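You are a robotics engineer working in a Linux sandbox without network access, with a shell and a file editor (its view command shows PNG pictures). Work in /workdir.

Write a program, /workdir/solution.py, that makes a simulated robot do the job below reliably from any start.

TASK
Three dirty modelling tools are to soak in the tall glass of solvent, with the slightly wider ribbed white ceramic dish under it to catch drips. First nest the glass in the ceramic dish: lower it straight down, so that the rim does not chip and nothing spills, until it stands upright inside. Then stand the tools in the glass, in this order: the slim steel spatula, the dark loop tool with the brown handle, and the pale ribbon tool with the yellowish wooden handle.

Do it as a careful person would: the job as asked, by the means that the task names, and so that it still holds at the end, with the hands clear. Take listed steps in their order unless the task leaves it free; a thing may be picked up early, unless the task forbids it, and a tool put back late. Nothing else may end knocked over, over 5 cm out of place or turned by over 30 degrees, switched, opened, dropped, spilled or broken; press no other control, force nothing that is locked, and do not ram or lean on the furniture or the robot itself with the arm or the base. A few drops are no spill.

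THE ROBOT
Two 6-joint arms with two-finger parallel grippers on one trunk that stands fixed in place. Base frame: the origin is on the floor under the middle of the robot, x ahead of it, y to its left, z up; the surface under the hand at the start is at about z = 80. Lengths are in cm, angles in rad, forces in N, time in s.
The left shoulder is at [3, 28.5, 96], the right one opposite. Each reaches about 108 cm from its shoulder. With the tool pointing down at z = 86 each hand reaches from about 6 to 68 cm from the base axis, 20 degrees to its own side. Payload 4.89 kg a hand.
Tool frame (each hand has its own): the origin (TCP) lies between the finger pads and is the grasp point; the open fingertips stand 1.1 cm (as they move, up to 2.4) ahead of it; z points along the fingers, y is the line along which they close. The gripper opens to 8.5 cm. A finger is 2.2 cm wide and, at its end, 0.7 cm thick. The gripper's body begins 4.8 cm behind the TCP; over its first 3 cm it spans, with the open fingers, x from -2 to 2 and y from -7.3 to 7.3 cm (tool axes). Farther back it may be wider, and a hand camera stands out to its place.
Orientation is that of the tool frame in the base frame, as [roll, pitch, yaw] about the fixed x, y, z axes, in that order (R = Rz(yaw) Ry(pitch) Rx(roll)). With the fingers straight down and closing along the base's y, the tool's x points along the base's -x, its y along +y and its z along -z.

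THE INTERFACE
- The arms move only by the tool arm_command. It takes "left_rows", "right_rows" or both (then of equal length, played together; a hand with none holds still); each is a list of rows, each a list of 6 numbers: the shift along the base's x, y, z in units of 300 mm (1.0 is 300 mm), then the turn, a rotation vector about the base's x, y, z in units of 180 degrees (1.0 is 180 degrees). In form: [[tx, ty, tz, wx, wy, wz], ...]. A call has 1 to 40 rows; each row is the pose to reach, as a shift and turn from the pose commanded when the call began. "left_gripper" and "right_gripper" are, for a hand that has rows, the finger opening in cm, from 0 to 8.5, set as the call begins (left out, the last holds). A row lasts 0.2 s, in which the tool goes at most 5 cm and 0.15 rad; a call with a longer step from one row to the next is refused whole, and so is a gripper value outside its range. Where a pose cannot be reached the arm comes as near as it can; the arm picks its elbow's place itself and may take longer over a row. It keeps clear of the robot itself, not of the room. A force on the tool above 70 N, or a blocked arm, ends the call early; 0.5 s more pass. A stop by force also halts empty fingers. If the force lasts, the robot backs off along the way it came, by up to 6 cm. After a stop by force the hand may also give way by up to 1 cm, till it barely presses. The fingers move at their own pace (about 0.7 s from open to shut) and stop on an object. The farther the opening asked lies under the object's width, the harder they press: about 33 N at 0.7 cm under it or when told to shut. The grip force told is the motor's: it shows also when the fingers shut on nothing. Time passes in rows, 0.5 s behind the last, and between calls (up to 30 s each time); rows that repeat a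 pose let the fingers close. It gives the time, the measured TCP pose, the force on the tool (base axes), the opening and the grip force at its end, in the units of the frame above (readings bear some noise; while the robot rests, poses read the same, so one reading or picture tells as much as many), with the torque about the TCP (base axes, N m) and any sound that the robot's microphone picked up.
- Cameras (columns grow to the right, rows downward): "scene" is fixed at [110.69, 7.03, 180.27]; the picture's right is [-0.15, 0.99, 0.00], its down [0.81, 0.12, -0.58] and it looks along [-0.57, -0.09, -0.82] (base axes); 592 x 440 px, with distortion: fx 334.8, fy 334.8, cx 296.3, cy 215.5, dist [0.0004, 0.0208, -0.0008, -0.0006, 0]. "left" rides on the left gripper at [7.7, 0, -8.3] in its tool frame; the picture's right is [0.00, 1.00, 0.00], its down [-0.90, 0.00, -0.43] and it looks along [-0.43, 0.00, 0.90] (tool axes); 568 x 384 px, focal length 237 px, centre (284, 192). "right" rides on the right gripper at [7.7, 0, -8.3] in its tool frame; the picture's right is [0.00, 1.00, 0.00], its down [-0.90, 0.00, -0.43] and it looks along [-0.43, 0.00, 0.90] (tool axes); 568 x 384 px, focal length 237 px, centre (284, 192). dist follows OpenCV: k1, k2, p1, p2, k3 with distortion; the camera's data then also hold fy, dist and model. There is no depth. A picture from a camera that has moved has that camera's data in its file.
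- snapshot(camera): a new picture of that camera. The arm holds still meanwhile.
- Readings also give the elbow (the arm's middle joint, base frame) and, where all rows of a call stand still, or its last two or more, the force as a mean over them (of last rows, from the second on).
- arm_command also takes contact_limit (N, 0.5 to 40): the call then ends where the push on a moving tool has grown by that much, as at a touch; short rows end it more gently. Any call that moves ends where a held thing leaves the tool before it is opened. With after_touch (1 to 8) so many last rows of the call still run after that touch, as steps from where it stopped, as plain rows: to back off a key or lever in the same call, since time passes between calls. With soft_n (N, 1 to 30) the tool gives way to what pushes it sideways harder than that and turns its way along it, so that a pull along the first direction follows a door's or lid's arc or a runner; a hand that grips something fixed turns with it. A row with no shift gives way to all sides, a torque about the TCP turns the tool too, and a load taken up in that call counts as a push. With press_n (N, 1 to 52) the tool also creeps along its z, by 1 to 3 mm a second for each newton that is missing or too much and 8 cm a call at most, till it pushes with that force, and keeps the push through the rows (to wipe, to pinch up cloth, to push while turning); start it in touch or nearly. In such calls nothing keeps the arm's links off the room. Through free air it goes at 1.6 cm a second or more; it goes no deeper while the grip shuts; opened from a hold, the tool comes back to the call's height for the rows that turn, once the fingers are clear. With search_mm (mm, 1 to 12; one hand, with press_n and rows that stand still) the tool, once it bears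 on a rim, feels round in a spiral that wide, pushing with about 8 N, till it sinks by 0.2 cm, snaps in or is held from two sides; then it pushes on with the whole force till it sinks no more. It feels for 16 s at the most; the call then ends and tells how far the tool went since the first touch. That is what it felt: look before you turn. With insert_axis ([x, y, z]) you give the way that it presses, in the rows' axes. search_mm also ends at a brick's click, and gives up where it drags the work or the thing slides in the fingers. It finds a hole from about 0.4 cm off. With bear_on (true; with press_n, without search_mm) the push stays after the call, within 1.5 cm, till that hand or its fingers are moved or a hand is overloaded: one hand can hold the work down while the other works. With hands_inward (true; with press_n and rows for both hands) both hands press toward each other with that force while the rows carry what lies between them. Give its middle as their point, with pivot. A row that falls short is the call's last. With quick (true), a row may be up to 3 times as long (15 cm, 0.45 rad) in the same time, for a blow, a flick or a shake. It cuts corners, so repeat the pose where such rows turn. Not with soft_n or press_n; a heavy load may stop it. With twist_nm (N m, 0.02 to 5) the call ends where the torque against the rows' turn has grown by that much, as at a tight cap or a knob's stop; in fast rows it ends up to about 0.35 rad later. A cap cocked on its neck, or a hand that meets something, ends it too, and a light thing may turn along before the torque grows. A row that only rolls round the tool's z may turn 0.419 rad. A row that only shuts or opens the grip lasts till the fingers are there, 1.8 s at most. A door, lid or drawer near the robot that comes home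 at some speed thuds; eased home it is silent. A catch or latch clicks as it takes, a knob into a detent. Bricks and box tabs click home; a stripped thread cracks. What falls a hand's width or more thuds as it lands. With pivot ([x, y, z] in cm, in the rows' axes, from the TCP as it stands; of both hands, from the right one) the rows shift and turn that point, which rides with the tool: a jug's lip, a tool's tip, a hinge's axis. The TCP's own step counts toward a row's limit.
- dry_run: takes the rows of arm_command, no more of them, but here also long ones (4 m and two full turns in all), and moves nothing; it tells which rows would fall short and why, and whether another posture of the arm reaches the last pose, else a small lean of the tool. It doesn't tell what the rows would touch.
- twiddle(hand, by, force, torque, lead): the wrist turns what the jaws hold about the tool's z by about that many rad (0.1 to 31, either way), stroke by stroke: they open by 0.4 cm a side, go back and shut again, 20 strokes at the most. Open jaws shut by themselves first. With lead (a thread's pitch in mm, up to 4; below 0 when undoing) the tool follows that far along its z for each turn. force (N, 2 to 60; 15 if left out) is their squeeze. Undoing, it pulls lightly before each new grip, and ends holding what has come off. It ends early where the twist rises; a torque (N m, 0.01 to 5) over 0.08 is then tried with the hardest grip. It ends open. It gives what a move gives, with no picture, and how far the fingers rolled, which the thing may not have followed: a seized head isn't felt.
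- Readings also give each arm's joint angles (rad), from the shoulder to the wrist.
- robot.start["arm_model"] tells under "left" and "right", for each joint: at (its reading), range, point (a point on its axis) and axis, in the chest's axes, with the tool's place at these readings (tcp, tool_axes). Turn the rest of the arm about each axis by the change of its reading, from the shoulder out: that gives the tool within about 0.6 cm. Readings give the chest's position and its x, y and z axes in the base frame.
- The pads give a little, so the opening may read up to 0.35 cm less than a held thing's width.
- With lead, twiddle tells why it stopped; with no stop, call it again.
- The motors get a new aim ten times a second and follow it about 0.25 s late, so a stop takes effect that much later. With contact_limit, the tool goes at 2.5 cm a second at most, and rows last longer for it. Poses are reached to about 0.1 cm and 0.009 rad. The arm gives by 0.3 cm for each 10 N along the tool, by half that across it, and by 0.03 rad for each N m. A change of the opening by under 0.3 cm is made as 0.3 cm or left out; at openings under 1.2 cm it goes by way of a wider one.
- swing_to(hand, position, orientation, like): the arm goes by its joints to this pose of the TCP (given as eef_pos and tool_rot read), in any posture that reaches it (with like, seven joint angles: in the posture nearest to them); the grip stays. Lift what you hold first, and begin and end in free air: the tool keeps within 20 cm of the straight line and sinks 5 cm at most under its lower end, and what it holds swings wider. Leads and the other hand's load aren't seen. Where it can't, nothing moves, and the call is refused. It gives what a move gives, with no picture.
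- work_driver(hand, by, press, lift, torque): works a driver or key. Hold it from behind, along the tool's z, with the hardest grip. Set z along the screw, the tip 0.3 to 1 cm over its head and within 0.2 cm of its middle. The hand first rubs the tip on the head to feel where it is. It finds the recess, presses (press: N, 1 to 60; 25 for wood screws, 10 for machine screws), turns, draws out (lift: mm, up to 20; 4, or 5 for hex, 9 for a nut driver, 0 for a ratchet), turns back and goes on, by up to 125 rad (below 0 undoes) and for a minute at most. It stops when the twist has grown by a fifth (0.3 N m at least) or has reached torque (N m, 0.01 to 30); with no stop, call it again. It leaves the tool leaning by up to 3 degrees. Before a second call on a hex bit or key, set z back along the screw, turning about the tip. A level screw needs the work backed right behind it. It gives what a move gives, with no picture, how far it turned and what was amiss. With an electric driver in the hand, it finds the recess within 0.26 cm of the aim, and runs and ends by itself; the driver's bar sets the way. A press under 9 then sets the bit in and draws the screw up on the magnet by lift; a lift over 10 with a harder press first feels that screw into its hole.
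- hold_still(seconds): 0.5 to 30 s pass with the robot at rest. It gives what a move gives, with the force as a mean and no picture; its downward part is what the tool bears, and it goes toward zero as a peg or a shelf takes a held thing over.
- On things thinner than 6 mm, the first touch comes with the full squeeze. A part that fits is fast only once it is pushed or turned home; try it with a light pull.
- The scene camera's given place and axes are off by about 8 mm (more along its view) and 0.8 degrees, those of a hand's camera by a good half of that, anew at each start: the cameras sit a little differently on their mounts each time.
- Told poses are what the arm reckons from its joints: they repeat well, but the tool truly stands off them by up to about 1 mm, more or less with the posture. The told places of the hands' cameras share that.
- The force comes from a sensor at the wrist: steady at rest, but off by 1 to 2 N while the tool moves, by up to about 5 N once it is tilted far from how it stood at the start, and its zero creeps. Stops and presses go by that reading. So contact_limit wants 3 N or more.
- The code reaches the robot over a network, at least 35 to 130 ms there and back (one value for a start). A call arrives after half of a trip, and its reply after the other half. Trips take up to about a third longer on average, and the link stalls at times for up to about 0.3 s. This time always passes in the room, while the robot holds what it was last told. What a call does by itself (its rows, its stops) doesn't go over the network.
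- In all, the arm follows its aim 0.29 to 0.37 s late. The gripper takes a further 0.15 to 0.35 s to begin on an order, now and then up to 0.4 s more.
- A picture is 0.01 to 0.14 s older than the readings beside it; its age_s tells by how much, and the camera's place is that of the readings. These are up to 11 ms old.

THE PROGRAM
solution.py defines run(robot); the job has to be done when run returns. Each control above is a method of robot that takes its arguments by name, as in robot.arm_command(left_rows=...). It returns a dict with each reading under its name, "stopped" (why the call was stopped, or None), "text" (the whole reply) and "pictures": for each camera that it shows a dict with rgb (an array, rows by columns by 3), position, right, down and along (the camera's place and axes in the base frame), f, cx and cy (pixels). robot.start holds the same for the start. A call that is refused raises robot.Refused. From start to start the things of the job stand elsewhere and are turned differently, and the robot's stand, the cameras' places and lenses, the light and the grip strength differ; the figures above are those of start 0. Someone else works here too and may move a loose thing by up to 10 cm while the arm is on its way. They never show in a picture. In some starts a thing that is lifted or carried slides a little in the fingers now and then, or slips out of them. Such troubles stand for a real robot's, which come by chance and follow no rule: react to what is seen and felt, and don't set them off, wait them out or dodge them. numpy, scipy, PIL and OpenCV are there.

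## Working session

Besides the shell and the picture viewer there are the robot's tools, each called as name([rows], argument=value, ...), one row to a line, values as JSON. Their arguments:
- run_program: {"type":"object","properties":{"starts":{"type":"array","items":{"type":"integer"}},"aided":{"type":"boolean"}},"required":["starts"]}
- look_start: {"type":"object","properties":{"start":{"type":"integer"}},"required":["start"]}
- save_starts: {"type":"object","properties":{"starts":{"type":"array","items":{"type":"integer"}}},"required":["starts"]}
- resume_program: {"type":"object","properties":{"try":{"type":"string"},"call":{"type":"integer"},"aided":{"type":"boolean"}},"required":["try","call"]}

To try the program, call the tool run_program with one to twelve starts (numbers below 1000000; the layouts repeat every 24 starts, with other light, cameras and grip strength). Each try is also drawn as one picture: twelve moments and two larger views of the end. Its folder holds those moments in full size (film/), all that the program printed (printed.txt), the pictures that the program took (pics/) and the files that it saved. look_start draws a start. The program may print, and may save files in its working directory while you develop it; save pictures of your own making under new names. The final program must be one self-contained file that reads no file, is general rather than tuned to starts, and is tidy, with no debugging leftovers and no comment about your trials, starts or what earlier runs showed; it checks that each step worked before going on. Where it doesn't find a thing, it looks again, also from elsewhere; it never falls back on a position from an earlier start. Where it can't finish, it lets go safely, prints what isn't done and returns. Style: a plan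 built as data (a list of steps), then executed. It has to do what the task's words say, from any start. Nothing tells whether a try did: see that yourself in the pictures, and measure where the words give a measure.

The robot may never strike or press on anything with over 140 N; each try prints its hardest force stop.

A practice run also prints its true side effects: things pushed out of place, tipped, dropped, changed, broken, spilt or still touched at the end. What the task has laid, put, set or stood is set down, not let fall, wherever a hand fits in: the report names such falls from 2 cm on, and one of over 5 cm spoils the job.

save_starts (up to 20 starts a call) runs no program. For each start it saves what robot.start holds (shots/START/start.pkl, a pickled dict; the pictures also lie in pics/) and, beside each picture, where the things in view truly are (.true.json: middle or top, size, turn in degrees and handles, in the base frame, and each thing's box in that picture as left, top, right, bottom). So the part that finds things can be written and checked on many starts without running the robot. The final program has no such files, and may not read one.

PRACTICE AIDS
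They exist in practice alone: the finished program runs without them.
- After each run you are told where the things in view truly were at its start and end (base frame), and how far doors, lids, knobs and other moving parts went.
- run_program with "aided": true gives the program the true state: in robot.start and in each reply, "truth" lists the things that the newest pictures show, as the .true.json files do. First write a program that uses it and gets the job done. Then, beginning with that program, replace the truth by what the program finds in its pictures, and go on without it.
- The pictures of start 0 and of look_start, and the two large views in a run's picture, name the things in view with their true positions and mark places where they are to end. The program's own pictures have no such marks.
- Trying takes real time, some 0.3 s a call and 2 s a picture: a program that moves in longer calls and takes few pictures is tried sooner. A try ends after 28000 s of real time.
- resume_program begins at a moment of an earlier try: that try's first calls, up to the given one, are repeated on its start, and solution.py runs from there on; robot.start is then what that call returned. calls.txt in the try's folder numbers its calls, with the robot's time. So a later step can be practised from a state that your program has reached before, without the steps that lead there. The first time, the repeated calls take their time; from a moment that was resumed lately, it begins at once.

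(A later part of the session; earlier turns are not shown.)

run_program(starts=[1000,1001,1002,1003,1004,1005,1006,1007,1008,1009,1010,1011])

```text
start 1000: the program ran to its end; ended at 1100 s after 300 calls; force stops 0; side effects: none; picture: runs/034_start1000/film.png
truly, at the start (base frame, cm): tall glass middle [40.4, -26.5, 87.5], turned -152.0 degrees; spirit dish middle [35.4, 3.2, 82.3], turned -39.0 degrees; steel spatula middle [59.5, -8.8, 85.8], turned -95.0 degrees; dark loop tool middle [92.4, 14.7, 86.8], turned -69.0 degrees; pale ribbon tool middle [93.6, 6.0, 86.4], turned -43.0 degrees; long-nosed pliers middle [64.3, 20.8, 87.1], turned -121.0 degrees; pliers arm middle [67.6, 21.7, 87.1], turned to 0.0 degrees (shut 0.0, open 32.0); bamboo board middle [73.8, 15.2, 86.0], turned -69.0 degrees; clay nugget middle [66.2, -15.5, 86.0]; clay dog model middle [79.6, 0.7, 97.8], turned -67.0 degrees; purple clay shaper middle [64.0, -8.6, 85.8], turned -107.0 degrees; clay twist middle [73.5, -7.8, 87.2]; calipers middle [54.0, -54.2, 80.4], turned -84.0 degrees; calipers leg middle [50.0, -52.0, 80.4], turned to 0.0 degrees (shut -10.0, open 70.0)
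truly, at the end (base frame, cm): tall glass middle [35.4, 3.1, 88.3], turned -152.0 degrees; spirit dish middle [35.4, 3.2, 82.3], turned -39.0 degrees; steel spatula middle [34.2, 4.2, 90.0], turned 122.0 degrees; pale ribbon tool middle [35.9, 2.8, 89.8], turned 107.0 degrees; clay pellet middle [49.9, 52.7, 81.2]; calipers leg middle [50.0, -52.0, 80.4], turned to 0.0 degrees (shut -10.0, open 70.0); clay pellet middle [50.7, 59.4, 81.1]; clay coil middle [54.2, 50.8, 81.0]; clay pellet middle [49.6, 63.2, 81.0]; calipers middle [54.0, -54.2, 80.4], turned -84.0 degrees; aluminium tray middle [54.5, 55.5, 80.6], turned -86.0 degrees; clay coil middle [54.8, 60.7, 80.9]; clay pellet middle [58.7, 48.2, 81.2]; thick clay roll middle [58.6, 57.0, 81.4]
truly, parts that move: pliers arm turns from 0 (shut) to 32 (open) degrees: 0 at the start, 0 to 0 on the way, 0 at the end; calipers leg turns from -10 (shut) to 70 (open) degrees: 0 at the start, 0 to 0 on the way, 0 at the end; bench cleaner bottle trigger turns from 0 (shut) to 20 (open) degrees: -0 at the start, -0 to -0 on the way, -0 at the end; plywood turntable turns from 0 (shut) to 360 (open) degrees: 0 at the start, 0 to 0 on the way, -0 at the end
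Trying to stand the steel spatula in the glass: stopped in row 8 (right hand): the held thing left the tool; the commanded pose is now the measured one.
Trying to stand the pale ribbon tool in the glass: the pale ribbon tool has to be laid out for a better grip.
Trying to stand the pale ribbon tool in the glass: stopped in row 19 (right hand): the held thing left the tool; the commanded pose is now the measured one.
Done: the glass stands in the dish with the tools in it.

start 1001: the program ran to its end; ended at 1251 s after 332 calls; force stops 0; side effects: none; picture: runs/034_start1001/film.png
truly, at the start (base frame, cm): tall glass middle [43.1, -18.3, 87.5], turned 65.0 degrees; spirit dish middle [24.0, 24.8, 82.3], turned -113.0 degrees; steel spatula middle [59.5, -13.8, 85.8], turned -95.0 degrees; dark loop tool middle [92.4, 9.7, 86.8], turned -69.0 degrees; pale ribbon tool middle [93.6, 1.0, 86.4], turned -43.0 degrees; clay nugget middle [66.2, -20.5, 86.0]; purple clay shaper middle [64.0, -13.6, 85.8], turned -107.0 degrees; long-nosed pliers middle [64.3, 15.8, 87.1], turned -121.0 degrees; pliers arm middle [67.5, 16.7, 87.1], turned to 0.0 degrees (shut 0.0, open 32.0); clay twist middle [73.5, -12.8, 87.2]; clay dog model middle [79.6, -4.3, 97.8], turned -67.0 degrees; bamboo board middle [73.8, 10.2, 86.0], turned -69.0 degrees
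truly, at the end (base frame, cm): tall glass middle [23.8, 24.8, 88.3], turned 64.0 degrees; spirit dish middle [24.0, 24.8, 82.3], turned -113.0 degrees; steel spatula middle [22.4, 26.0, 90.1], turned -36.0 degrees; dark loop tool middle [23.1, 24.0, 87.5], turned -1.0 degrees; pale ribbon tool middle [23.4, 25.6, 90.0], turned -8.0 degrees; clay pellet middle [49.9, 47.7, 81.2]; clay pellet middle [50.7, 54.4, 81.1]; clay pellet middle [49.6, 58.2, 81.0]; calipers leg middle [50.0, -57.0, 80.4], turned to 0.0 degrees (shut -10.0, open 70.0); clay coil middle [54.2, 45.8, 81.0]; clay coil middle [54.8, 55.7, 80.9]; aluminium tray middle [54.5, 50.5, 80.6], turned -86.0 degrees; calipers middle [54.0, -59.2, 80.4], turned -84.0 degrees; thick clay roll middle [58.6, 52.0, 81.4]; clay pellet middle [58.7, 43.2, 81.2]
truly, parts that move: pliers arm turns from 0 (shut) to 32 (open) degrees: 0 at the start, 0 to 0 on the way, 0 at the end; bench cleaner bottle trigger turns from 0 (shut) to 20 (open) degrees: -0 at the start, -0 to -0 on the way, -0 at the end; calipers leg turns from -10 (shut) to 70 (open) degrees: 0 at the start, 0 to 0 on the way, 0 at the end; plywood turntable turns from 0 (shut) to 360 (open) degrees: 0 at the start, 0 to 0.2 on the way, 0.1 at the end; left bench drawer slides from 0 (shut) to 360 (open) mm: 0 at the start, 0 to 0 on the way, 0 at the end; middle bench drawer slides from 0 (shut) to 360 (open) mm: 0 at the start, 0 to 0 on the way, 0 at the end
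Trying to stand the dark loop tool in the glass: the dark loop tool has to be laid out for a better grip.
Trying to stand the pale ribbon tool in the glass: the pale ribbon tool has to be laid out for a better grip.
Trying to stand the pale ribbon tool in the glass: the pale ribbon tool is no longer where it was.
Trying to stand the pale ribbon tool in the glass: stopped in row 8 (left hand): the held thing left the tool; the commanded pose is now the measured one.
Done: the glass stands in the dish with the tools in it.

start 1002: the program ran to its end; ended at 874 s after 230 calls; force stops 0; side effects: none; picture: runs/034_start1002/film.png
truly, at the start (base frame, cm): tall glass middle [33.8, -11.7, 87.5], turned -104.0 degrees; spirit dish middle [44.6, 0.1, 82.3], turned -47.0 degrees; steel spatula middle [59.5, -13.8, 85.8], turned -95.0 degrees; dark loop tool middle [92.4, 9.7, 86.8], turned -69.0 degrees; pale ribbon tool middle [93.6, 1.0, 86.4], turned -43.0 degrees; long-nosed pliers middle [64.3, 15.8, 87.1], turned -121.0 degrees; pliers arm middle [67.5, 16.7, 87.1], turned to 0.0 degrees (shut 0.0, open 32.0); bamboo board middle [73.8, 10.2, 86.0], turned -69.0 degrees; purple clay shaper middle [64.0, -13.6, 85.8], turned -107.0 degrees; clay dog model middle [79.6, -4.3, 97.8], turned -67.0 degrees
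truly, at the end (base frame, cm): tall glass middle [44.6, 0.0, 88.3], turned -105.0 degrees; spirit dish middle [44.6, 0.1, 82.3], turned -47.0 degrees; steel spatula middle [45.1, 1.8, 90.1], turned 76.0 degrees; pale ribbon tool middle [44.6, -0.4, 89.8], turned 131.0 degrees; clay pellet middle [49.9, 47.7, 81.2]; clay pellet middle [50.7, 54.4, 81.1]; clay pellet middle [49.6, 58.2, 81.0]; calipers leg middle [50.0, -57.0, 80.4], turned to 0.0 degrees (shut -10.0, open 70.0); clay coil middle [54.2, 45.8, 81.0]; clay coil middle [54.8, 55.7, 80.9]; aluminium tray middle [54.5, 50.5, 80.6], turned -86.0 degrees; calipers middle [54.0, -59.2, 80.4], turned -84.0 degrees; thick clay roll middle [58.6, 52.0, 81.4]; clay pellet middle [58.7, 43.2, 81.2]
truly, parts that move: pliers arm turns from 0 (shut) to 32 (open) degrees: 0 at the start, 0 to 0 on the way, 0 at the end; bench cleaner bottle trigger turns from 0 (shut) to 20 (open) degrees: -0 at the start, -0 to -0 on the way, -0 at the end; calipers leg turns from -10 (shut) to 70 (open) degrees: 0 at the start, 0 to 0 on the way, 0 at the end; plywood turntable turns from 0 (shut) to 360 (open) degrees: 0 at the start, 0 to 0 on the way, 0 at the end
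Done: the glass stands in the dish with the tools in it.

start 1003: the program ran to its end; ended at 1233 s after 329 calls; force stops 0; side effects: none; picture: runs/034_start1003/film.png
truly, at the start (base frame, cm): tall glass middle [40.2, -33.3, 87.5], turned -167.0 degrees; spirit dish middle [22.9, -17.1, 82.3], turned -84.0 degrees; steel spatula middle [59.5, -13.8, 85.8], turned -95.0 degrees; dark loop tool middle [92.4, 9.7, 86.8], turned -69.0 degrees; pale ribbon tool middle [93.6, 1.0, 86.4], turned -43.0 degrees; clay nugget middle [66.2, -20.5, 86.0]; long-nosed pliers middle [64.3, 15.8, 87.1], turned -121.0 degrees; pliers arm middle [67.5, 16.7, 87.1], turned to 0.0 degrees (shut 0.0, open 32.0); purple clay shaper middle [64.0, -13.6, 85.8], turned -107.0 degrees; clay twist middle [73.5, -12.8, 87.2]; bamboo board middle [73.8, 10.2, 86.0], turned -69.0 degrees; size list middle [84.7, -22.0, 87.3], its own corners [[68.1, -16.1, 87.4], [74.8, -36.6, 87.3], [101.3, -27.9, 87.1], [94.6, -7.4, 87.3]], 100% lying open; muscle chart middle [84.9, -22.0, 87.4], its own corners [[68.2, -16.1, 87.4], [75.0, -36.6, 87.4], [101.5, -27.9, 87.2], [94.7, -7.3, 87.4]], 100% lying open; calipers middle [54.0, -59.2, 80.4], turned -84.0 degrees; clay dog model middle [79.6, -4.3, 97.8], turned -67.0 degrees; calipers leg middle [50.0, -57.0, 80.4], turned to 0.0 degrees (shut -10.0, open 70.0)
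truly, at the end (base frame, cm): tall glass middle [22.9, -17.1, 88.3], turned -167.0 degrees; spirit dish middle [22.9, -17.1, 82.3], turned -84.0 degrees; steel spatula middle [21.2, -16.9, 90.1], turned 158.0 degrees; pale ribbon tool middle [22.8, -16.8, 89.8], turned -62.0 degrees; clay pellet middle [49.9, 47.7, 81.2]; clay pellet middle [50.7, 54.4, 81.1]; clay pellet middle [49.6, 58.2, 81.0]; calipers leg middle [50.0, -57.0, 80.4], turned to 0.0 degrees (shut -10.0, open 70.0); clay coil middle [54.2, 45.8, 81.0]; clay coil middle [54.8, 55.7, 80.9]; aluminium tray middle [54.5, 50.5, 80.6], turned -86.0 degrees; calipers middle [54.0, -59.2, 80.4], turned -84.0 degrees; thick clay roll middle [58.6, 52.0, 81.4]; clay pellet middle [58.7, 43.2, 81.2]
truly, parts that move: pliers arm turns from 0 (shut) to 32 (open) degrees: 0 at the start, 0 to 0 on the way, 0 at the end; calipers leg turns from -10 (shut) to 70 (open) degrees: 0 at the start, 0 to 0 on the way, 0 at the end; bench cleaner bottle trigger turns from 0 (shut) to 20 (open) degrees: -0 at the start, -0 to -0 on the way, -0 at the end; plywood turntable turns from 0 (shut) to 360 (open) degrees: 0 at the start, -0.1 to 0 on the way, -0.1 at the end; middle bench drawer slides from 0 (shut) to 360 (open) mm: 0 at the start, 0 to 0 on the way, 0 at the end
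Trying to stand the pale ribbon tool in the glass: the pale ribbon tool has to be laid out for a better grip.
Done: the glass stands in the dish with the tools in it.

start 1004: the program ran to its end; ended at 964 s after 264 calls; force stops 0; side effects: none; picture: runs/034_start1004/film.png
truly, at the start (base frame, cm): tall glass middle [38.6, -15.2, 87.5], turned 128.0 degrees; spirit dish middle [39.5, 10.4, 82.3], turned -109.0 degrees; steel spatula middle [59.5, -8.8, 85.8], turned -95.0 degrees; dark loop tool middle [92.4, 14.7, 86.8], turned -69.0 degrees; pale ribbon tool middle [93.6, 6.0, 86.4], turned -43.0 degrees; long-nosed pliers middle [64.3, 20.8, 87.1], turned -121.0 degrees; pliers arm middle [67.6, 21.7, 87.1], turned to 0.0 degrees (shut 0.0, open 32.0); bamboo board middle [73.8, 15.2, 86.0], turned -69.0 degrees; clay nugget middle [66.2, -15.5, 86.0]; purple clay shaper middle [64.0, -8.6, 85.8], turned -107.0 degrees; clay dog model middle [79.6, 0.7, 97.8], turned -67.0 degrees; clay twist middle [73.5, -7.8, 87.2]; clay pellet middle [58.7, 48.2, 81.2]
truly, at the end (base frame, cm): tall glass middle [39.5, 10.6, 88.3], turned 130.0 degrees; spirit dish middle [39.5, 10.4, 82.3], turned -109.0 degrees; steel spatula middle [39.0, 12.3, 90.1], turned 102.0 degrees; pale ribbon tool middle [38.9, 11.0, 89.8], turned 2.0 degrees; clay pellet middle [49.9, 52.7, 81.2]; calipers leg middle [50.0, -52.0, 80.4], turned to 0.0 degrees (shut -10.0, open 70.0); clay pellet middle [50.7, 59.4, 81.1]; clay coil middle [54.2, 50.8, 81.0]; clay pellet middle [49.6, 63.2, 81.0]; calipers middle [54.0, -54.2, 80.4], turned -84.0 degrees; aluminium tray middle [54.5, 55.5, 80.6], turned -86.0 degrees; clay coil middle [54.8, 60.7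, 80.9]; clay pellet middle [58.7, 48.2, 81.2]; thick clay roll middle [58.6, 57.0, 81.4]
truly, parts that move: pliers arm turns from 0 (shut) to 32 (open) degrees: 0 at the start, 0 to 0 on the way, 0 at the end; calipers leg turns from -10 (shut) to 70 (open) degrees: 0 at the start, 0 to 0 on the way, 0 at the end; bench cleaner bottle trigger turns from 0 (shut) to 20 (open) degrees: -0 at the start, -0 to -0 on the way, -0 at the end; plywood turntable turns from 0 (shut) to 360 (open) degrees: 0 at the start, -0.1 to 0 on the way, -0 at the end
Trying to stand the pale ribbon tool in the glass: the pale ribbon tool has to be laid out for a better grip.
Done: the glass stands in the dish with the tools in it.

start 1005: the program did not end by itself; ended at 115 s after 68 calls; force stops 0; side effects: none; picture: runs/034_start1005/film.png
truly, at the start (base frame, cm): tall glass middle [41.1, -32.9, 87.5], turned 66.0 degrees; spirit dish middle [30.2, 3.1, 82.3], turned -49.0 degrees; steel spatula middle [59.5, -8.8, 85.8], turned -95.0 degrees; dark loop tool middle [92.4, 14.7, 86.8], turned -69.0 degrees; pale ribbon tool middle [93.6, 6.0, 86.4], turned -43.0 degrees
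truly, at the end (base frame, cm): tall glass middle [41.1, -32.9, 87.5], turned 66.0 degrees; spirit dish middle [30.2, 3.1, 82.3], turned -49.0 degrees; steel spatula middle [59.5, -8.8, 85.8], turned -95.0 degrees; dark loop tool middle [92.4, 14.7, 86.8], turned -69.0 degrees; pale ribbon tool middle [93.6, 6.0, 86.4], turned -43.0 degrees; calipers leg middle [50.0, -52.0, 80.4], turned to 0.0 degrees (shut -10.0, open 70.0); calipers middle [54.0, -54.2, 80.4], turned -84.0 degrees; art brush middle [61.5, -60.0, 80.5], turned -86.0 degrees; clay pellet middle [49.9, 52.7, 81.2]; clay pellet middle [50.7, 59.4, 81.1]; clay coil middle [54.2, 50.8, 81.0]; clay pellet middle [49.6, 63.2, 81.0]; aluminium tray middle [54.5, 55.5, 80.6], turned -86.0 degrees; clay coil middle [54.8, 60.7, 80.9]; clay pellet middle [58.7, 48.2, 81.2]; thick clay roll middle [58.6, 57.0, 81.4]
truly, parts that move: bench cleaner bottle trigger turns from 0 (shut) to 20 (open) degrees: -0 at the start, -0 to -0 on the way, -0 at the end; calipers leg turns from -10 (shut) to 70 (open) degrees: 0 at the start, 0 to 0 on the way, 0 at the end; pliers arm turns from 0 (shut) to 32 (open) degrees: 0 at the start, 0 to 0 on the way, 0 at the end; plywood turntable turns from 0 (shut) to 360 (open) degrees: 0 at the start, 0 to 0 on the way, 0 at the end

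start 1006: the program ran to its end; ended at 1063 s after 285 calls; force stops 0; side effects: none; picture: runs/034_start1006/film.png
truly, at the start (base frame, cm): tall glass middle [36.8, -40.1, 87.5], turned 42.0 degrees; spirit dish middle [26.8, 0.1, 82.3], turned -3.0 degrees; steel spatula middle [59.5, -13.8, 85.8], turned -95.0 degrees; dark loop tool middle [92.4, 9.7, 86.8], turned -69.0 degrees; pale ribbon tool middle [93.6, 1.0, 86.4], turned -43.0 degrees; clay nugget middle [66.2, -20.5, 86.0]
truly, at the end (base frame, cm): tall glass middle [26.9, 0.0, 88.3], turned 43.0 degrees; spirit dish middle [26.8, 0.1, 82.3], turned -3.0 degrees; steel spatula middle [25.8, 1.8, 90.1], turned 116.0 degrees; dark loop tool middle [26.1, -1.3, 87.6], turned 14.0 degrees; pale ribbon tool middle [27.5, -0.7, 89.9], turned 66.0 degrees; clay pellet middle [49.9, 47.7, 81.2]; clay pellet middle [50.7, 54.4, 81.1]; calipers leg middle [50.0, -57.0, 80.4], turned to 0.0 degrees (shut -10.0, open 70.0); clay coil middle [54.2, 45.8, 81.0]; aluminium tray middle [54.5, 50.5, 80.6], turned -86.0 degrees; calipers middle [54.0, -59.2, 80.4], turned -84.0 degrees; thick clay roll middle [58.6, 52.0, 81.4]; clay pellet middle [58.7, 43.2, 81.2]
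truly, parts that move: bench cleaner bottle trigger turns from 0 (shut) to 20 (open) degrees: -0 at the start, -0 to -0 on the way, -0 at the end; calipers leg turns from -10 (shut) to 70 (open) degrees: 0 at the start, 0 to 0 on the way, 0 at the end; pliers arm turns from 0 (shut) to 32 (open) degrees: 0 at the start, 0 to 0 on the way, 0 at the end; middle bench drawer slides from 0 (shut) to 360 (open) mm: 0 at the start, 0 to 0 on the way, 0 at the end; plywood turntable turns from 0 (shut) to 360 (open) degrees: 0 at the start, 0 to 0 on the way, -0 at the end
Trying to stand the pale ribbon tool in the glass: the pale ribbon tool has to be laid out for a better grip.
Done: the glass stands in the dish with the tools in it.

start 1007: the program did not end by itself; ended at 106 s after 64 calls; force stops 0; side effects: none; picture: runs/034_start1007/film.png
truly, at the start (base frame, cm): tall glass middle [28.5, -0.3, 87.5], turned 162.0 degrees; spirit dish middle [30.5, 29.6, 82.3], turned 91.0 degrees; steel spatula middle [59.5, -3.8, 85.8], turned -95.0 degrees; dark loop tool middle [92.4, 19.7, 86.8], turned -69.0 degrees; pale ribbon tool middle [93.6, 11.0, 86.4], turned -43.0 degrees; long-nosed pliers middle [64.3, 25.8, 87.1], turned -121.0 degrees; pliers arm middle [67.6, 26.7, 87.1], turned to 0.0 degrees (shut 0.0, open 32.0); bamboo board middle [73.8, 20.2, 86.0], turned -69.0 degrees; clay dog model middle [79.6, 5.7, 97.8], turned -67.0 degrees
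truly, at the end (base frame, cm): tall glass middle [28.5, -0.3, 87.5], turned 162.0 degrees; spirit dish middle [30.5, 29.6, 82.3], turned 91.0 degrees; steel spatula middle [59.5, -3.8, 85.8], turned -95.0 degrees; dark loop tool middle [92.4, 19.7, 86.8], turned -69.0 degrees; pale ribbon tool middle [93.6, 11.0, 86.4], turned -43.0 degrees; clay pellet middle [49.9, 57.7, 81.2]; clay coil middle [54.2, 55.8, 81.0]; clay pellet middle [58.7, 53.2, 81.2]; long-nosed pliers middle [64.3, 25.8, 87.1], turned -121.0 degrees; aluminium tray middle [54.5, 60.5, 80.6], turned -86.0 degrees; clay pellet middle [50.7, 64.4, 81.1]; pliers arm middle [67.6, 26.7, 87.1], turned to 0.0 degrees (shut 0.0, open 32.0); thick clay roll middle [58.6, 62.0, 81.4]; clay pellet middle [49.6, 68.2, 81.0]; clay coil middle [54.8, 65.7, 80.9]; calipers leg middle [50.0, -47.0, 80.4], turned to 0.0 degrees (shut -10.0, open 70.0)
truly, parts that move: pliers arm turns from 0 (shut) to 32 (open) degrees: 0 at the start, 0 to 0 on the way, 0 at the end; bench cleaner bottle trigger turns from 0 (shut) to 20 (open) degrees: -0 at the start, -0 to -0 on the way, -0 at the end; calipers leg turns from -10 (shut) to 70 (open) degrees: 0 at the start, 0 to 0 on the way, 0 at the end; plywood turntable turns from 0 (shut) to 360 (open) degrees: 0 at the start, 0 to 0 on the way, 0 at the end

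start 1008: the program ran to its end; ended at 1182 s after 318 calls; force stops 0; side effects: none; picture: runs/034_start1008/film.png
truly, at the start (base frame, cm): tall glass middle [25.8, -6.1, 87.5], turned 126.0 degrees; spirit dish middle [38.0, 6.3, 82.3], turned -149.0 degrees; steel spatula middle [59.5, -13.8, 85.8], turned -95.0 degrees; dark loop tool middle [92.4, 9.7, 86.8], turned -69.0 degrees; pale ribbon tool middle [93.6, 1.0, 86.4], turned -43.0 degrees; clay nugget middle [66.2, -20.5, 86.0]; purple clay shaper middle [64.0, -13.6, 85.8], turned -107.0 degrees; clay twist middle [73.5, -12.8, 87.2]; clay dog model middle [79.6, -4.3, 97.8], turned -67.0 degrees; size list middle [84.7, -22.0, 87.3], its own corners [[68.1, -16.1, 87.4], [74.8, -36.6, 87.3], [101.3, -27.9, 87.1], [94.6, -7.4, 87.3]], 100% lying open; muscle chart middle [84.9, -22.0, 87.4], its own corners [[68.2, -16.1, 87.4], [75.0, -36.6, 87.4], [101.5, -27.9, 87.2], [94.7, -7.3, 87.4]], 100% lying open
truly, at the end (base frame, cm): tall glass middle [38.0, 6.1, 88.3], turned 133.0 degrees; spirit dish middle [38.0, 6.3, 82.3], turned -149.0 degrees; steel spatula middle [37.4, 7.5, 90.0], turned 98.0 degrees; dark loop tool middle [37.1, 6.3, 87.4], turned -68.0 degrees; pale ribbon tool middle [38.0, 5.5, 89.8], turned 50.0 degrees; clay pellet middle [49.9, 47.7, 81.2]; calipers leg middle [50.0, -57.0, 80.4], turned to 0.0 degrees (shut -10.0, open 70.0); clay coil middle [54.2, 45.8, 81.0]; clay coil middle [54.8, 55.7, 80.9]; aluminium tray middle [54.5, 50.5, 80.6], turned -86.0 degrees; calipers middle [54.0, -59.2, 80.4], turned -84.0 degrees; thick clay roll middle [58.6, 52.0, 81.4]; clay pellet middle [58.7, 43.2, 81.2]
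truly, parts that move: bench cleaner bottle trigger turns from 0 (shut) to 20 (open) degrees: -0 at the start, -0 to -0 on the way, -0 at the end; calipers leg turns from -10 (shut) to 70 (open) degrees: 0 at the start, 0 to 0 on the way, 0 at the end; pliers arm turns from 0 (shut) to 32 (open) degrees: 0 at the start, 0 to 0 on the way, 0 at the end; middle bench drawer slides from 0 (shut) to 360 (open) mm: 0 at the start, 0 to 0 on the way, 0 at the end; plywood turntable turns from 0 (shut) to 360 (open) degrees: 0 at the start, 0 to 0 on the way, -0 at the end
Trying to stand the pale ribbon tool in the glass: the pale ribbon tool has to be laid out for a better grip.
Trying to stand the pale ribbon tool in the glass: the pale ribbon tool is no longer where it was.
Trying to stand the pale ribbon tool in the glass: stopped in row 8 (right hand): the held thing left the tool; the commanded pose is now the measured one.
Done: the glass stands in the dish with the tools in it.

start 1009: the program ran to its end; ended at 842 s after 230 calls; force stops 0; side effects: none; picture: runs/034_start1009/film.png
truly, at the start (base frame, cm): tall glass middle [29.1, -20.2, 87.5], turned -176.0 degrees; spirit dish middle [27.1, 18.5, 82.3], turned 143.0 degrees; steel spatula middle [59.5, -8.8, 85.8], turned -95.0 degrees; dark loop tool middle [92.4, 14.7, 86.8], turned -69.0 degrees; pale ribbon tool middle [93.6, 6.0, 86.4], turned -43.0 degrees; long-nosed pliers middle [64.3, 20.8, 87.1], turned -121.0 degrees; pliers arm middle [67.6, 21.7, 87.1], turned to 0.0 degrees (shut 0.0, open 32.0); clay nugget middle [66.2, -15.5, 86.0]
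truly, at the end (base frame, cm): tall glass middle [27.3, 18.5, 88.3], turned -176.0 degrees; spirit dish middle [27.1, 18.5, 82.3], turned 143.0 degrees; steel spatula middle [27.5, 19.8, 90.0], turned 88.0 degrees; pale ribbon tool middle [28.2, 17.7, 89.9], turned 79.0 degrees; clay pellet middle [49.9, 52.7, 81.2]; calipers leg middle [50.0, -52.0, 80.4], turned to 0.0 degrees (shut -10.0, open 70.0); clay pellet middle [50.7, 59.4, 81.1]; clay coil middle [54.2, 50.8, 81.0]; clay pellet middle [49.6, 63.2, 81.0]; calipers middle [54.0, -54.2, 80.4], turned -84.0 degrees; aluminium tray middle [54.5, 55.5, 80.6], turned -86.0 degrees; clay coil middle [54.8, 60.7, 80.9]; clay pellet middle [58.7, 48.2, 81.2]; thick clay roll middle [58.6, 57.0, 81.4]
truly, parts that move: pliers arm turns from 0 (shut) to 32 (open) degrees: 0 at the start, 0 to 0 on the way, 0 at the end; calipers leg turns from -10 (shut) to 70 (open) degrees: 0 at the start, 0 to 0 on the way, 0 at the end; bench cleaner bottle trigger turns from 0 (shut) to 20 (open) degrees: -0 at the start, -0 to -0 on the way, -0 at the end; plywood turntable turns from 0 (shut) to 360 (open) degrees: 0 at the start, -0.3 to 0.1 on the way, -0.3 at the end; middle bench drawer slides from 0 (shut) to 360 (open) mm: 0 at the start, 0 to 0 on the way, 0 at the end
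Done: the glass stands in the dish with the tools in it.

start 1010: the program did not end by itself; ended at 122 s after 68 calls; force stops 0; side effects: none; picture: runs/034_start1010/film.png
truly, at the start (base frame, cm): tall glass middle [40.9, -9.6, 87.5], turned -31.0 degrees; spirit dish middle [28.2, -19.2, 82.3], turned 87.0 degrees; steel spatula middle [59.5, -13.8, 85.8], turned -95.0 degrees; dark loop tool middle [92.4, 9.7, 86.8], turned -69.0 degrees; pale ribbon tool middle [93.6, 1.0, 86.4], turned -43.0 degrees; clay nugget middle [66.2, -20.5, 86.0]; purple clay shaper middle [64.0, -13.6, 85.8], turned -107.0 degrees; long-nosed pliers middle [64.3, 15.8, 87.1], turned -121.0 degrees; pliers arm middle [67.5, 16.7, 87.1], turned to 0.0 degrees (shut 0.0, open 32.0)
truly, at the end (base frame, cm): tall glass middle [40.9, -9.6, 87.5], turned -31.0 degrees; spirit dish middle [28.2, -19.2, 82.3], turned 87.0 degrees; steel spatula middle [59.5, -13.8, 85.8], turned -95.0 degrees; dark loop tool middle [92.4, 9.7, 86.8], turned -69.0 degrees; pale ribbon tool middle [93.6, 1.0, 86.4], turned -43.0 degrees; clay pellet middle [49.9, 47.7, 81.2]; clay pellet middle [50.7, 54.4, 81.1]; clay pellet middle [49.6, 58.2, 81.0]; calipers leg middle [50.0, -57.0, 80.4], turned to 0.0 degrees (shut -10.0, open 70.0); clay coil middle [54.2, 45.8, 81.0]; clay coil middle [54.8, 55.7, 80.9]; aluminium tray middle [54.5, 50.5, 80.6], turned -86.0 degrees; calipers middle [54.0, -59.2, 80.4], turned -84.0 degrees; thick clay roll middle [58.6, 52.0, 81.4]; clay pellet middle [58.7, 43.2, 81.2]
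truly, parts that move: pliers arm turns from 0 (shut) to 32 (open) degrees: 0 at the start, 0 to 0 on the way, 0 at the end; bench cleaner bottle trigger turns from 0 (shut) to 20 (open) degrees: -0 at the start, -0 to -0 on the way, -0 at the end; calipers leg turns from -10 (shut) to 70 (open) degrees: 0 at the start, 0 to 0 on the way, 0 at the end

start 1011: the program ran to its end; ended at 1040 s after 288 calls; force stops 0; side effects: none; picture: runs/034_start1011/film.png
truly, at the start (base frame, cm): tall glass middle [27.4, -32.5, 87.5], turned -98.0 degrees; spirit dish middle [26.4, 11.7, 82.3], turned 59.0 degrees; steel spatula middle [59.5, -8.8, 85.8], turned -95.0 degrees; dark loop tool middle [92.4, 14.7, 86.8], turned -69.0 degrees; pale ribbon tool middle [93.6, 6.0, 86.4], turned -43.0 degrees; long-nosed pliers middle [64.3, 20.8, 87.1], turned -121.0 degrees; pliers arm middle [67.6, 21.7, 87.1], turned to 0.0 degrees (shut 0.0, open 32.0); bamboo board middle [73.8, 15.2, 86.0], turned -69.0 degrees; purple clay shaper middle [64.0, -8.6, 85.8], turned -107.0 degrees; clay nugget middle [66.2, -15.5, 86.0]; clay dog model middle [79.6, 0.7, 97.8], turned -67.0 degrees
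truly, at the end (base frame, cm): tall glass middle [26.3, 11.7, 88.3], turned -97.0 degrees; spirit dish middle [26.4, 11.7, 82.3], turned 59.0 degrees; steel spatula middle [25.7, 13.1, 90.0], turned 108.0 degrees; pale ribbon tool middle [26.2, 10.0, 90.0], turned 143.0 degrees; clay pellet middle [49.9, 52.7, 81.2]; calipers leg middle [50.0, -52.0, 80.4], turned to 0.0 degrees (shut -10.0, open 70.0); clay pellet middle [50.7, 59.4, 81.1]; clay coil middle [54.2, 50.8, 81.0]; clay pellet middle [49.6, 63.2, 81.0]; calipers middle [54.0, -54.2, 80.4], turned -84.0 degrees; aluminium tray middle [54.5, 55.5, 80.6], turned -86.0 degrees; clay coil middle [54.8, 60.7, 80.9]; clay pellet middle [58.7, 48.2, 81.2]; thick clay roll middle [58.6, 57.0, 81.4]
truly, parts that move: pliers arm turns from 0 (shut) to 32 (open) degrees: 0 at the start, 0 to 0 on the way, 0 at the end; calipers leg turns from -10 (shut) to 70 (open) degrees: 0 at the start, 0 to 0 on the way, 0 at the end; bench cleaner bottle trigger turns from 0 (shut) to 20 (open) degrees: -0 at the start, -0 to -0 on the way, -0 at the end; plywood turntable turns from 0 (shut) to 360 (open) degrees: 0 at the start, 0 to 0 on the way, 0 at the end; right bench drawer slides from 0 (shut) to 360 (open) mm: 0 at the start, 0 to 0 on the way, 0 at the end; middle bench drawer slides from 0 (shut) to 360 (open) mm: 0 at the start, 0 to 0 on the way, 0 at the end
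Trying to stand the pale ribbon tool in the glass: the pale ribbon tool has to be laid out for a better grip.
Done: the glass stands in the dish with the tools in it.
```

```bash
cd /workdir; for s in 1005 1007 1010; do echo == $s; ls -la --time-style=full-iso runs/034_start$s | head -12; cat runs/034_start$s/printed.txt | tail -20; tail -4 runs/034_start$s/calls.txt | cut -c1-200; done; free -m; dmesg 2>/dev/null | tail -10; cat /sys/fs/cgroup/memory.max /sys/fs/cgroup/memory.peak /sys/fs/cgroup/memory.events 2>/dev/null; df -h /workdir /tmp; ps aux --sort=-rss | head -8
```

```text
== 1005
total 1760
drwxr-xr-x   4 agent agent    4096 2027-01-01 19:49:23.481815318 +0000 .
drwxr-xr-x 105 agent agent    4096 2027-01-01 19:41:52.597793763 +0000 ..
-rw-r--r--   1 agent agent    1393 1970-01-01 00:00:00.000000000 +0000 calls.txt
drwxr-xr-x   2 agent agent    4096 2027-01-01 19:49:22.845815288 +0000 film
-rw-r--r--   1 agent agent 1673724 1970-01-01 00:00:00.000000000 +0000 film.png
drwxr-xr-x   2 agent agent    4096 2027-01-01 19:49:13.513814841 +0000 pics
-rw-r--r--   1 agent agent       0 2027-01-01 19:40:50.786789068 +0000 printed.txt
-rw-r--r--   1 agent agent  102731 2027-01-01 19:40:50.487685902 +0000 solution.py
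65 108.6 s snapshot
66 112.7 s arm_command
67 115.2 s arm_command
68 115.2 s snapshot
== 1007
total 1608
drwxr-xr-x   4 agent agent    4096 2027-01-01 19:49:22.793815285 +0000 .
drwxr-xr-x 105 agent agent    4096 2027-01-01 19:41:52.597793763 +0000 ..
-rw-r--r--   1 agent agent    1305 1970-01-01 00:00:00.000000000 +0000 calls.txt
drwxr-xr-x   2 agent agent    4096 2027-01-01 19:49:22.501815271 +0000 film
-rw-r--r--   1 agent agent 1518517 1970-01-01 00:00:00.000000000 +0000 film.png
drwxr-xr-x   2 agent agent    4096 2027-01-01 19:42:57.320604238 +0000 pics
-rw-r--r--   1 agent agent       0 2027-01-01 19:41:19.625993482 +0000 printed.txt
-rw-r--r--   1 agent agent  102731 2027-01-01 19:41:19.235051929 +0000 solution.py
61 70.7 s arm_command
62 70.8 s snapshot
63 73.7 s arm_command
64 106.0 s arm_command
== 1010
total 1680
drwxr-xr-x   4 agent agent    4096 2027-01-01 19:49:41.537816181 +0000 .
drwxr-xr-x 105 agent agent    4096 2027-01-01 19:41:52.597793763 +0000 ..
-rw-r--r--   1 agent agent    1391 1970-01-01 00:00:00.000000000 +0000 calls.txt
drwxr-xr-x   2 agent agent    4096 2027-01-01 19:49:41.517816180 +0000 film
-rw-r--r--   1 agent agent 1593307 1970-01-01 00:00:00.000000000 +0000 film.png
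drwxr-xr-x   2 agent agent    4096 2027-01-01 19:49:22.453815269 +0000 pics
-rw-r--r--   1 agent agent       0 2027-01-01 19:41:22.049903623 +0000 printed.txt
-rw-r--r--   1 agent agent  102731 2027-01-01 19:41:21.717792287 +0000 solution.py
65 109.0 s snapshot
66 113.8 s arm_command
67 114.1 s snapshot
68 121.9 s arm_command
               total        used        free      shared  buff/cache   available
Mem:            3984         363        3380          13         472        3621
Swap:              0           0           0
Filesystem      Size  Used Avail Use% Mounted on
/dev/vda        252G   12G   70G  14% /
/dev/vda        252G   12G   70G  14% /
USER       PID %CPU %MEM    VSZ   RSS TTY      STAT START   TIME COMMAND
root         1  0.3  0.3  66836 14352 ?        S<Ll 00:34   3:59 /process_api --firecracker-init --addr 0.0.0.0:2024 --max-ws-buffer-size 32768 --block-local-connections --log-vsock-port 5002 --control-vsock-port 5001 --listen-vsock-port 2024 --tcp-readiness-only --auth-required
agent    25247  0.0  0.1   7112  4236 ?        R    20:20   0:00 ps aux --sort=-rss
agent      450  0.0  0.0   6148  3376 ?        Ss   00:34   0:00 bash /dev/fd/3
agent    25220  0.0  0.0   6148  3368 ?        S    20:20   0:00 bash /dev/fd/3
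agent    25248  0.0  0.0   7696  3276 ?        S    20:20   0:00 head -8
agent    25221  0.0  0.0   5888  3072 ?        S    20:20   0:00 bash /dev/fd/3
```

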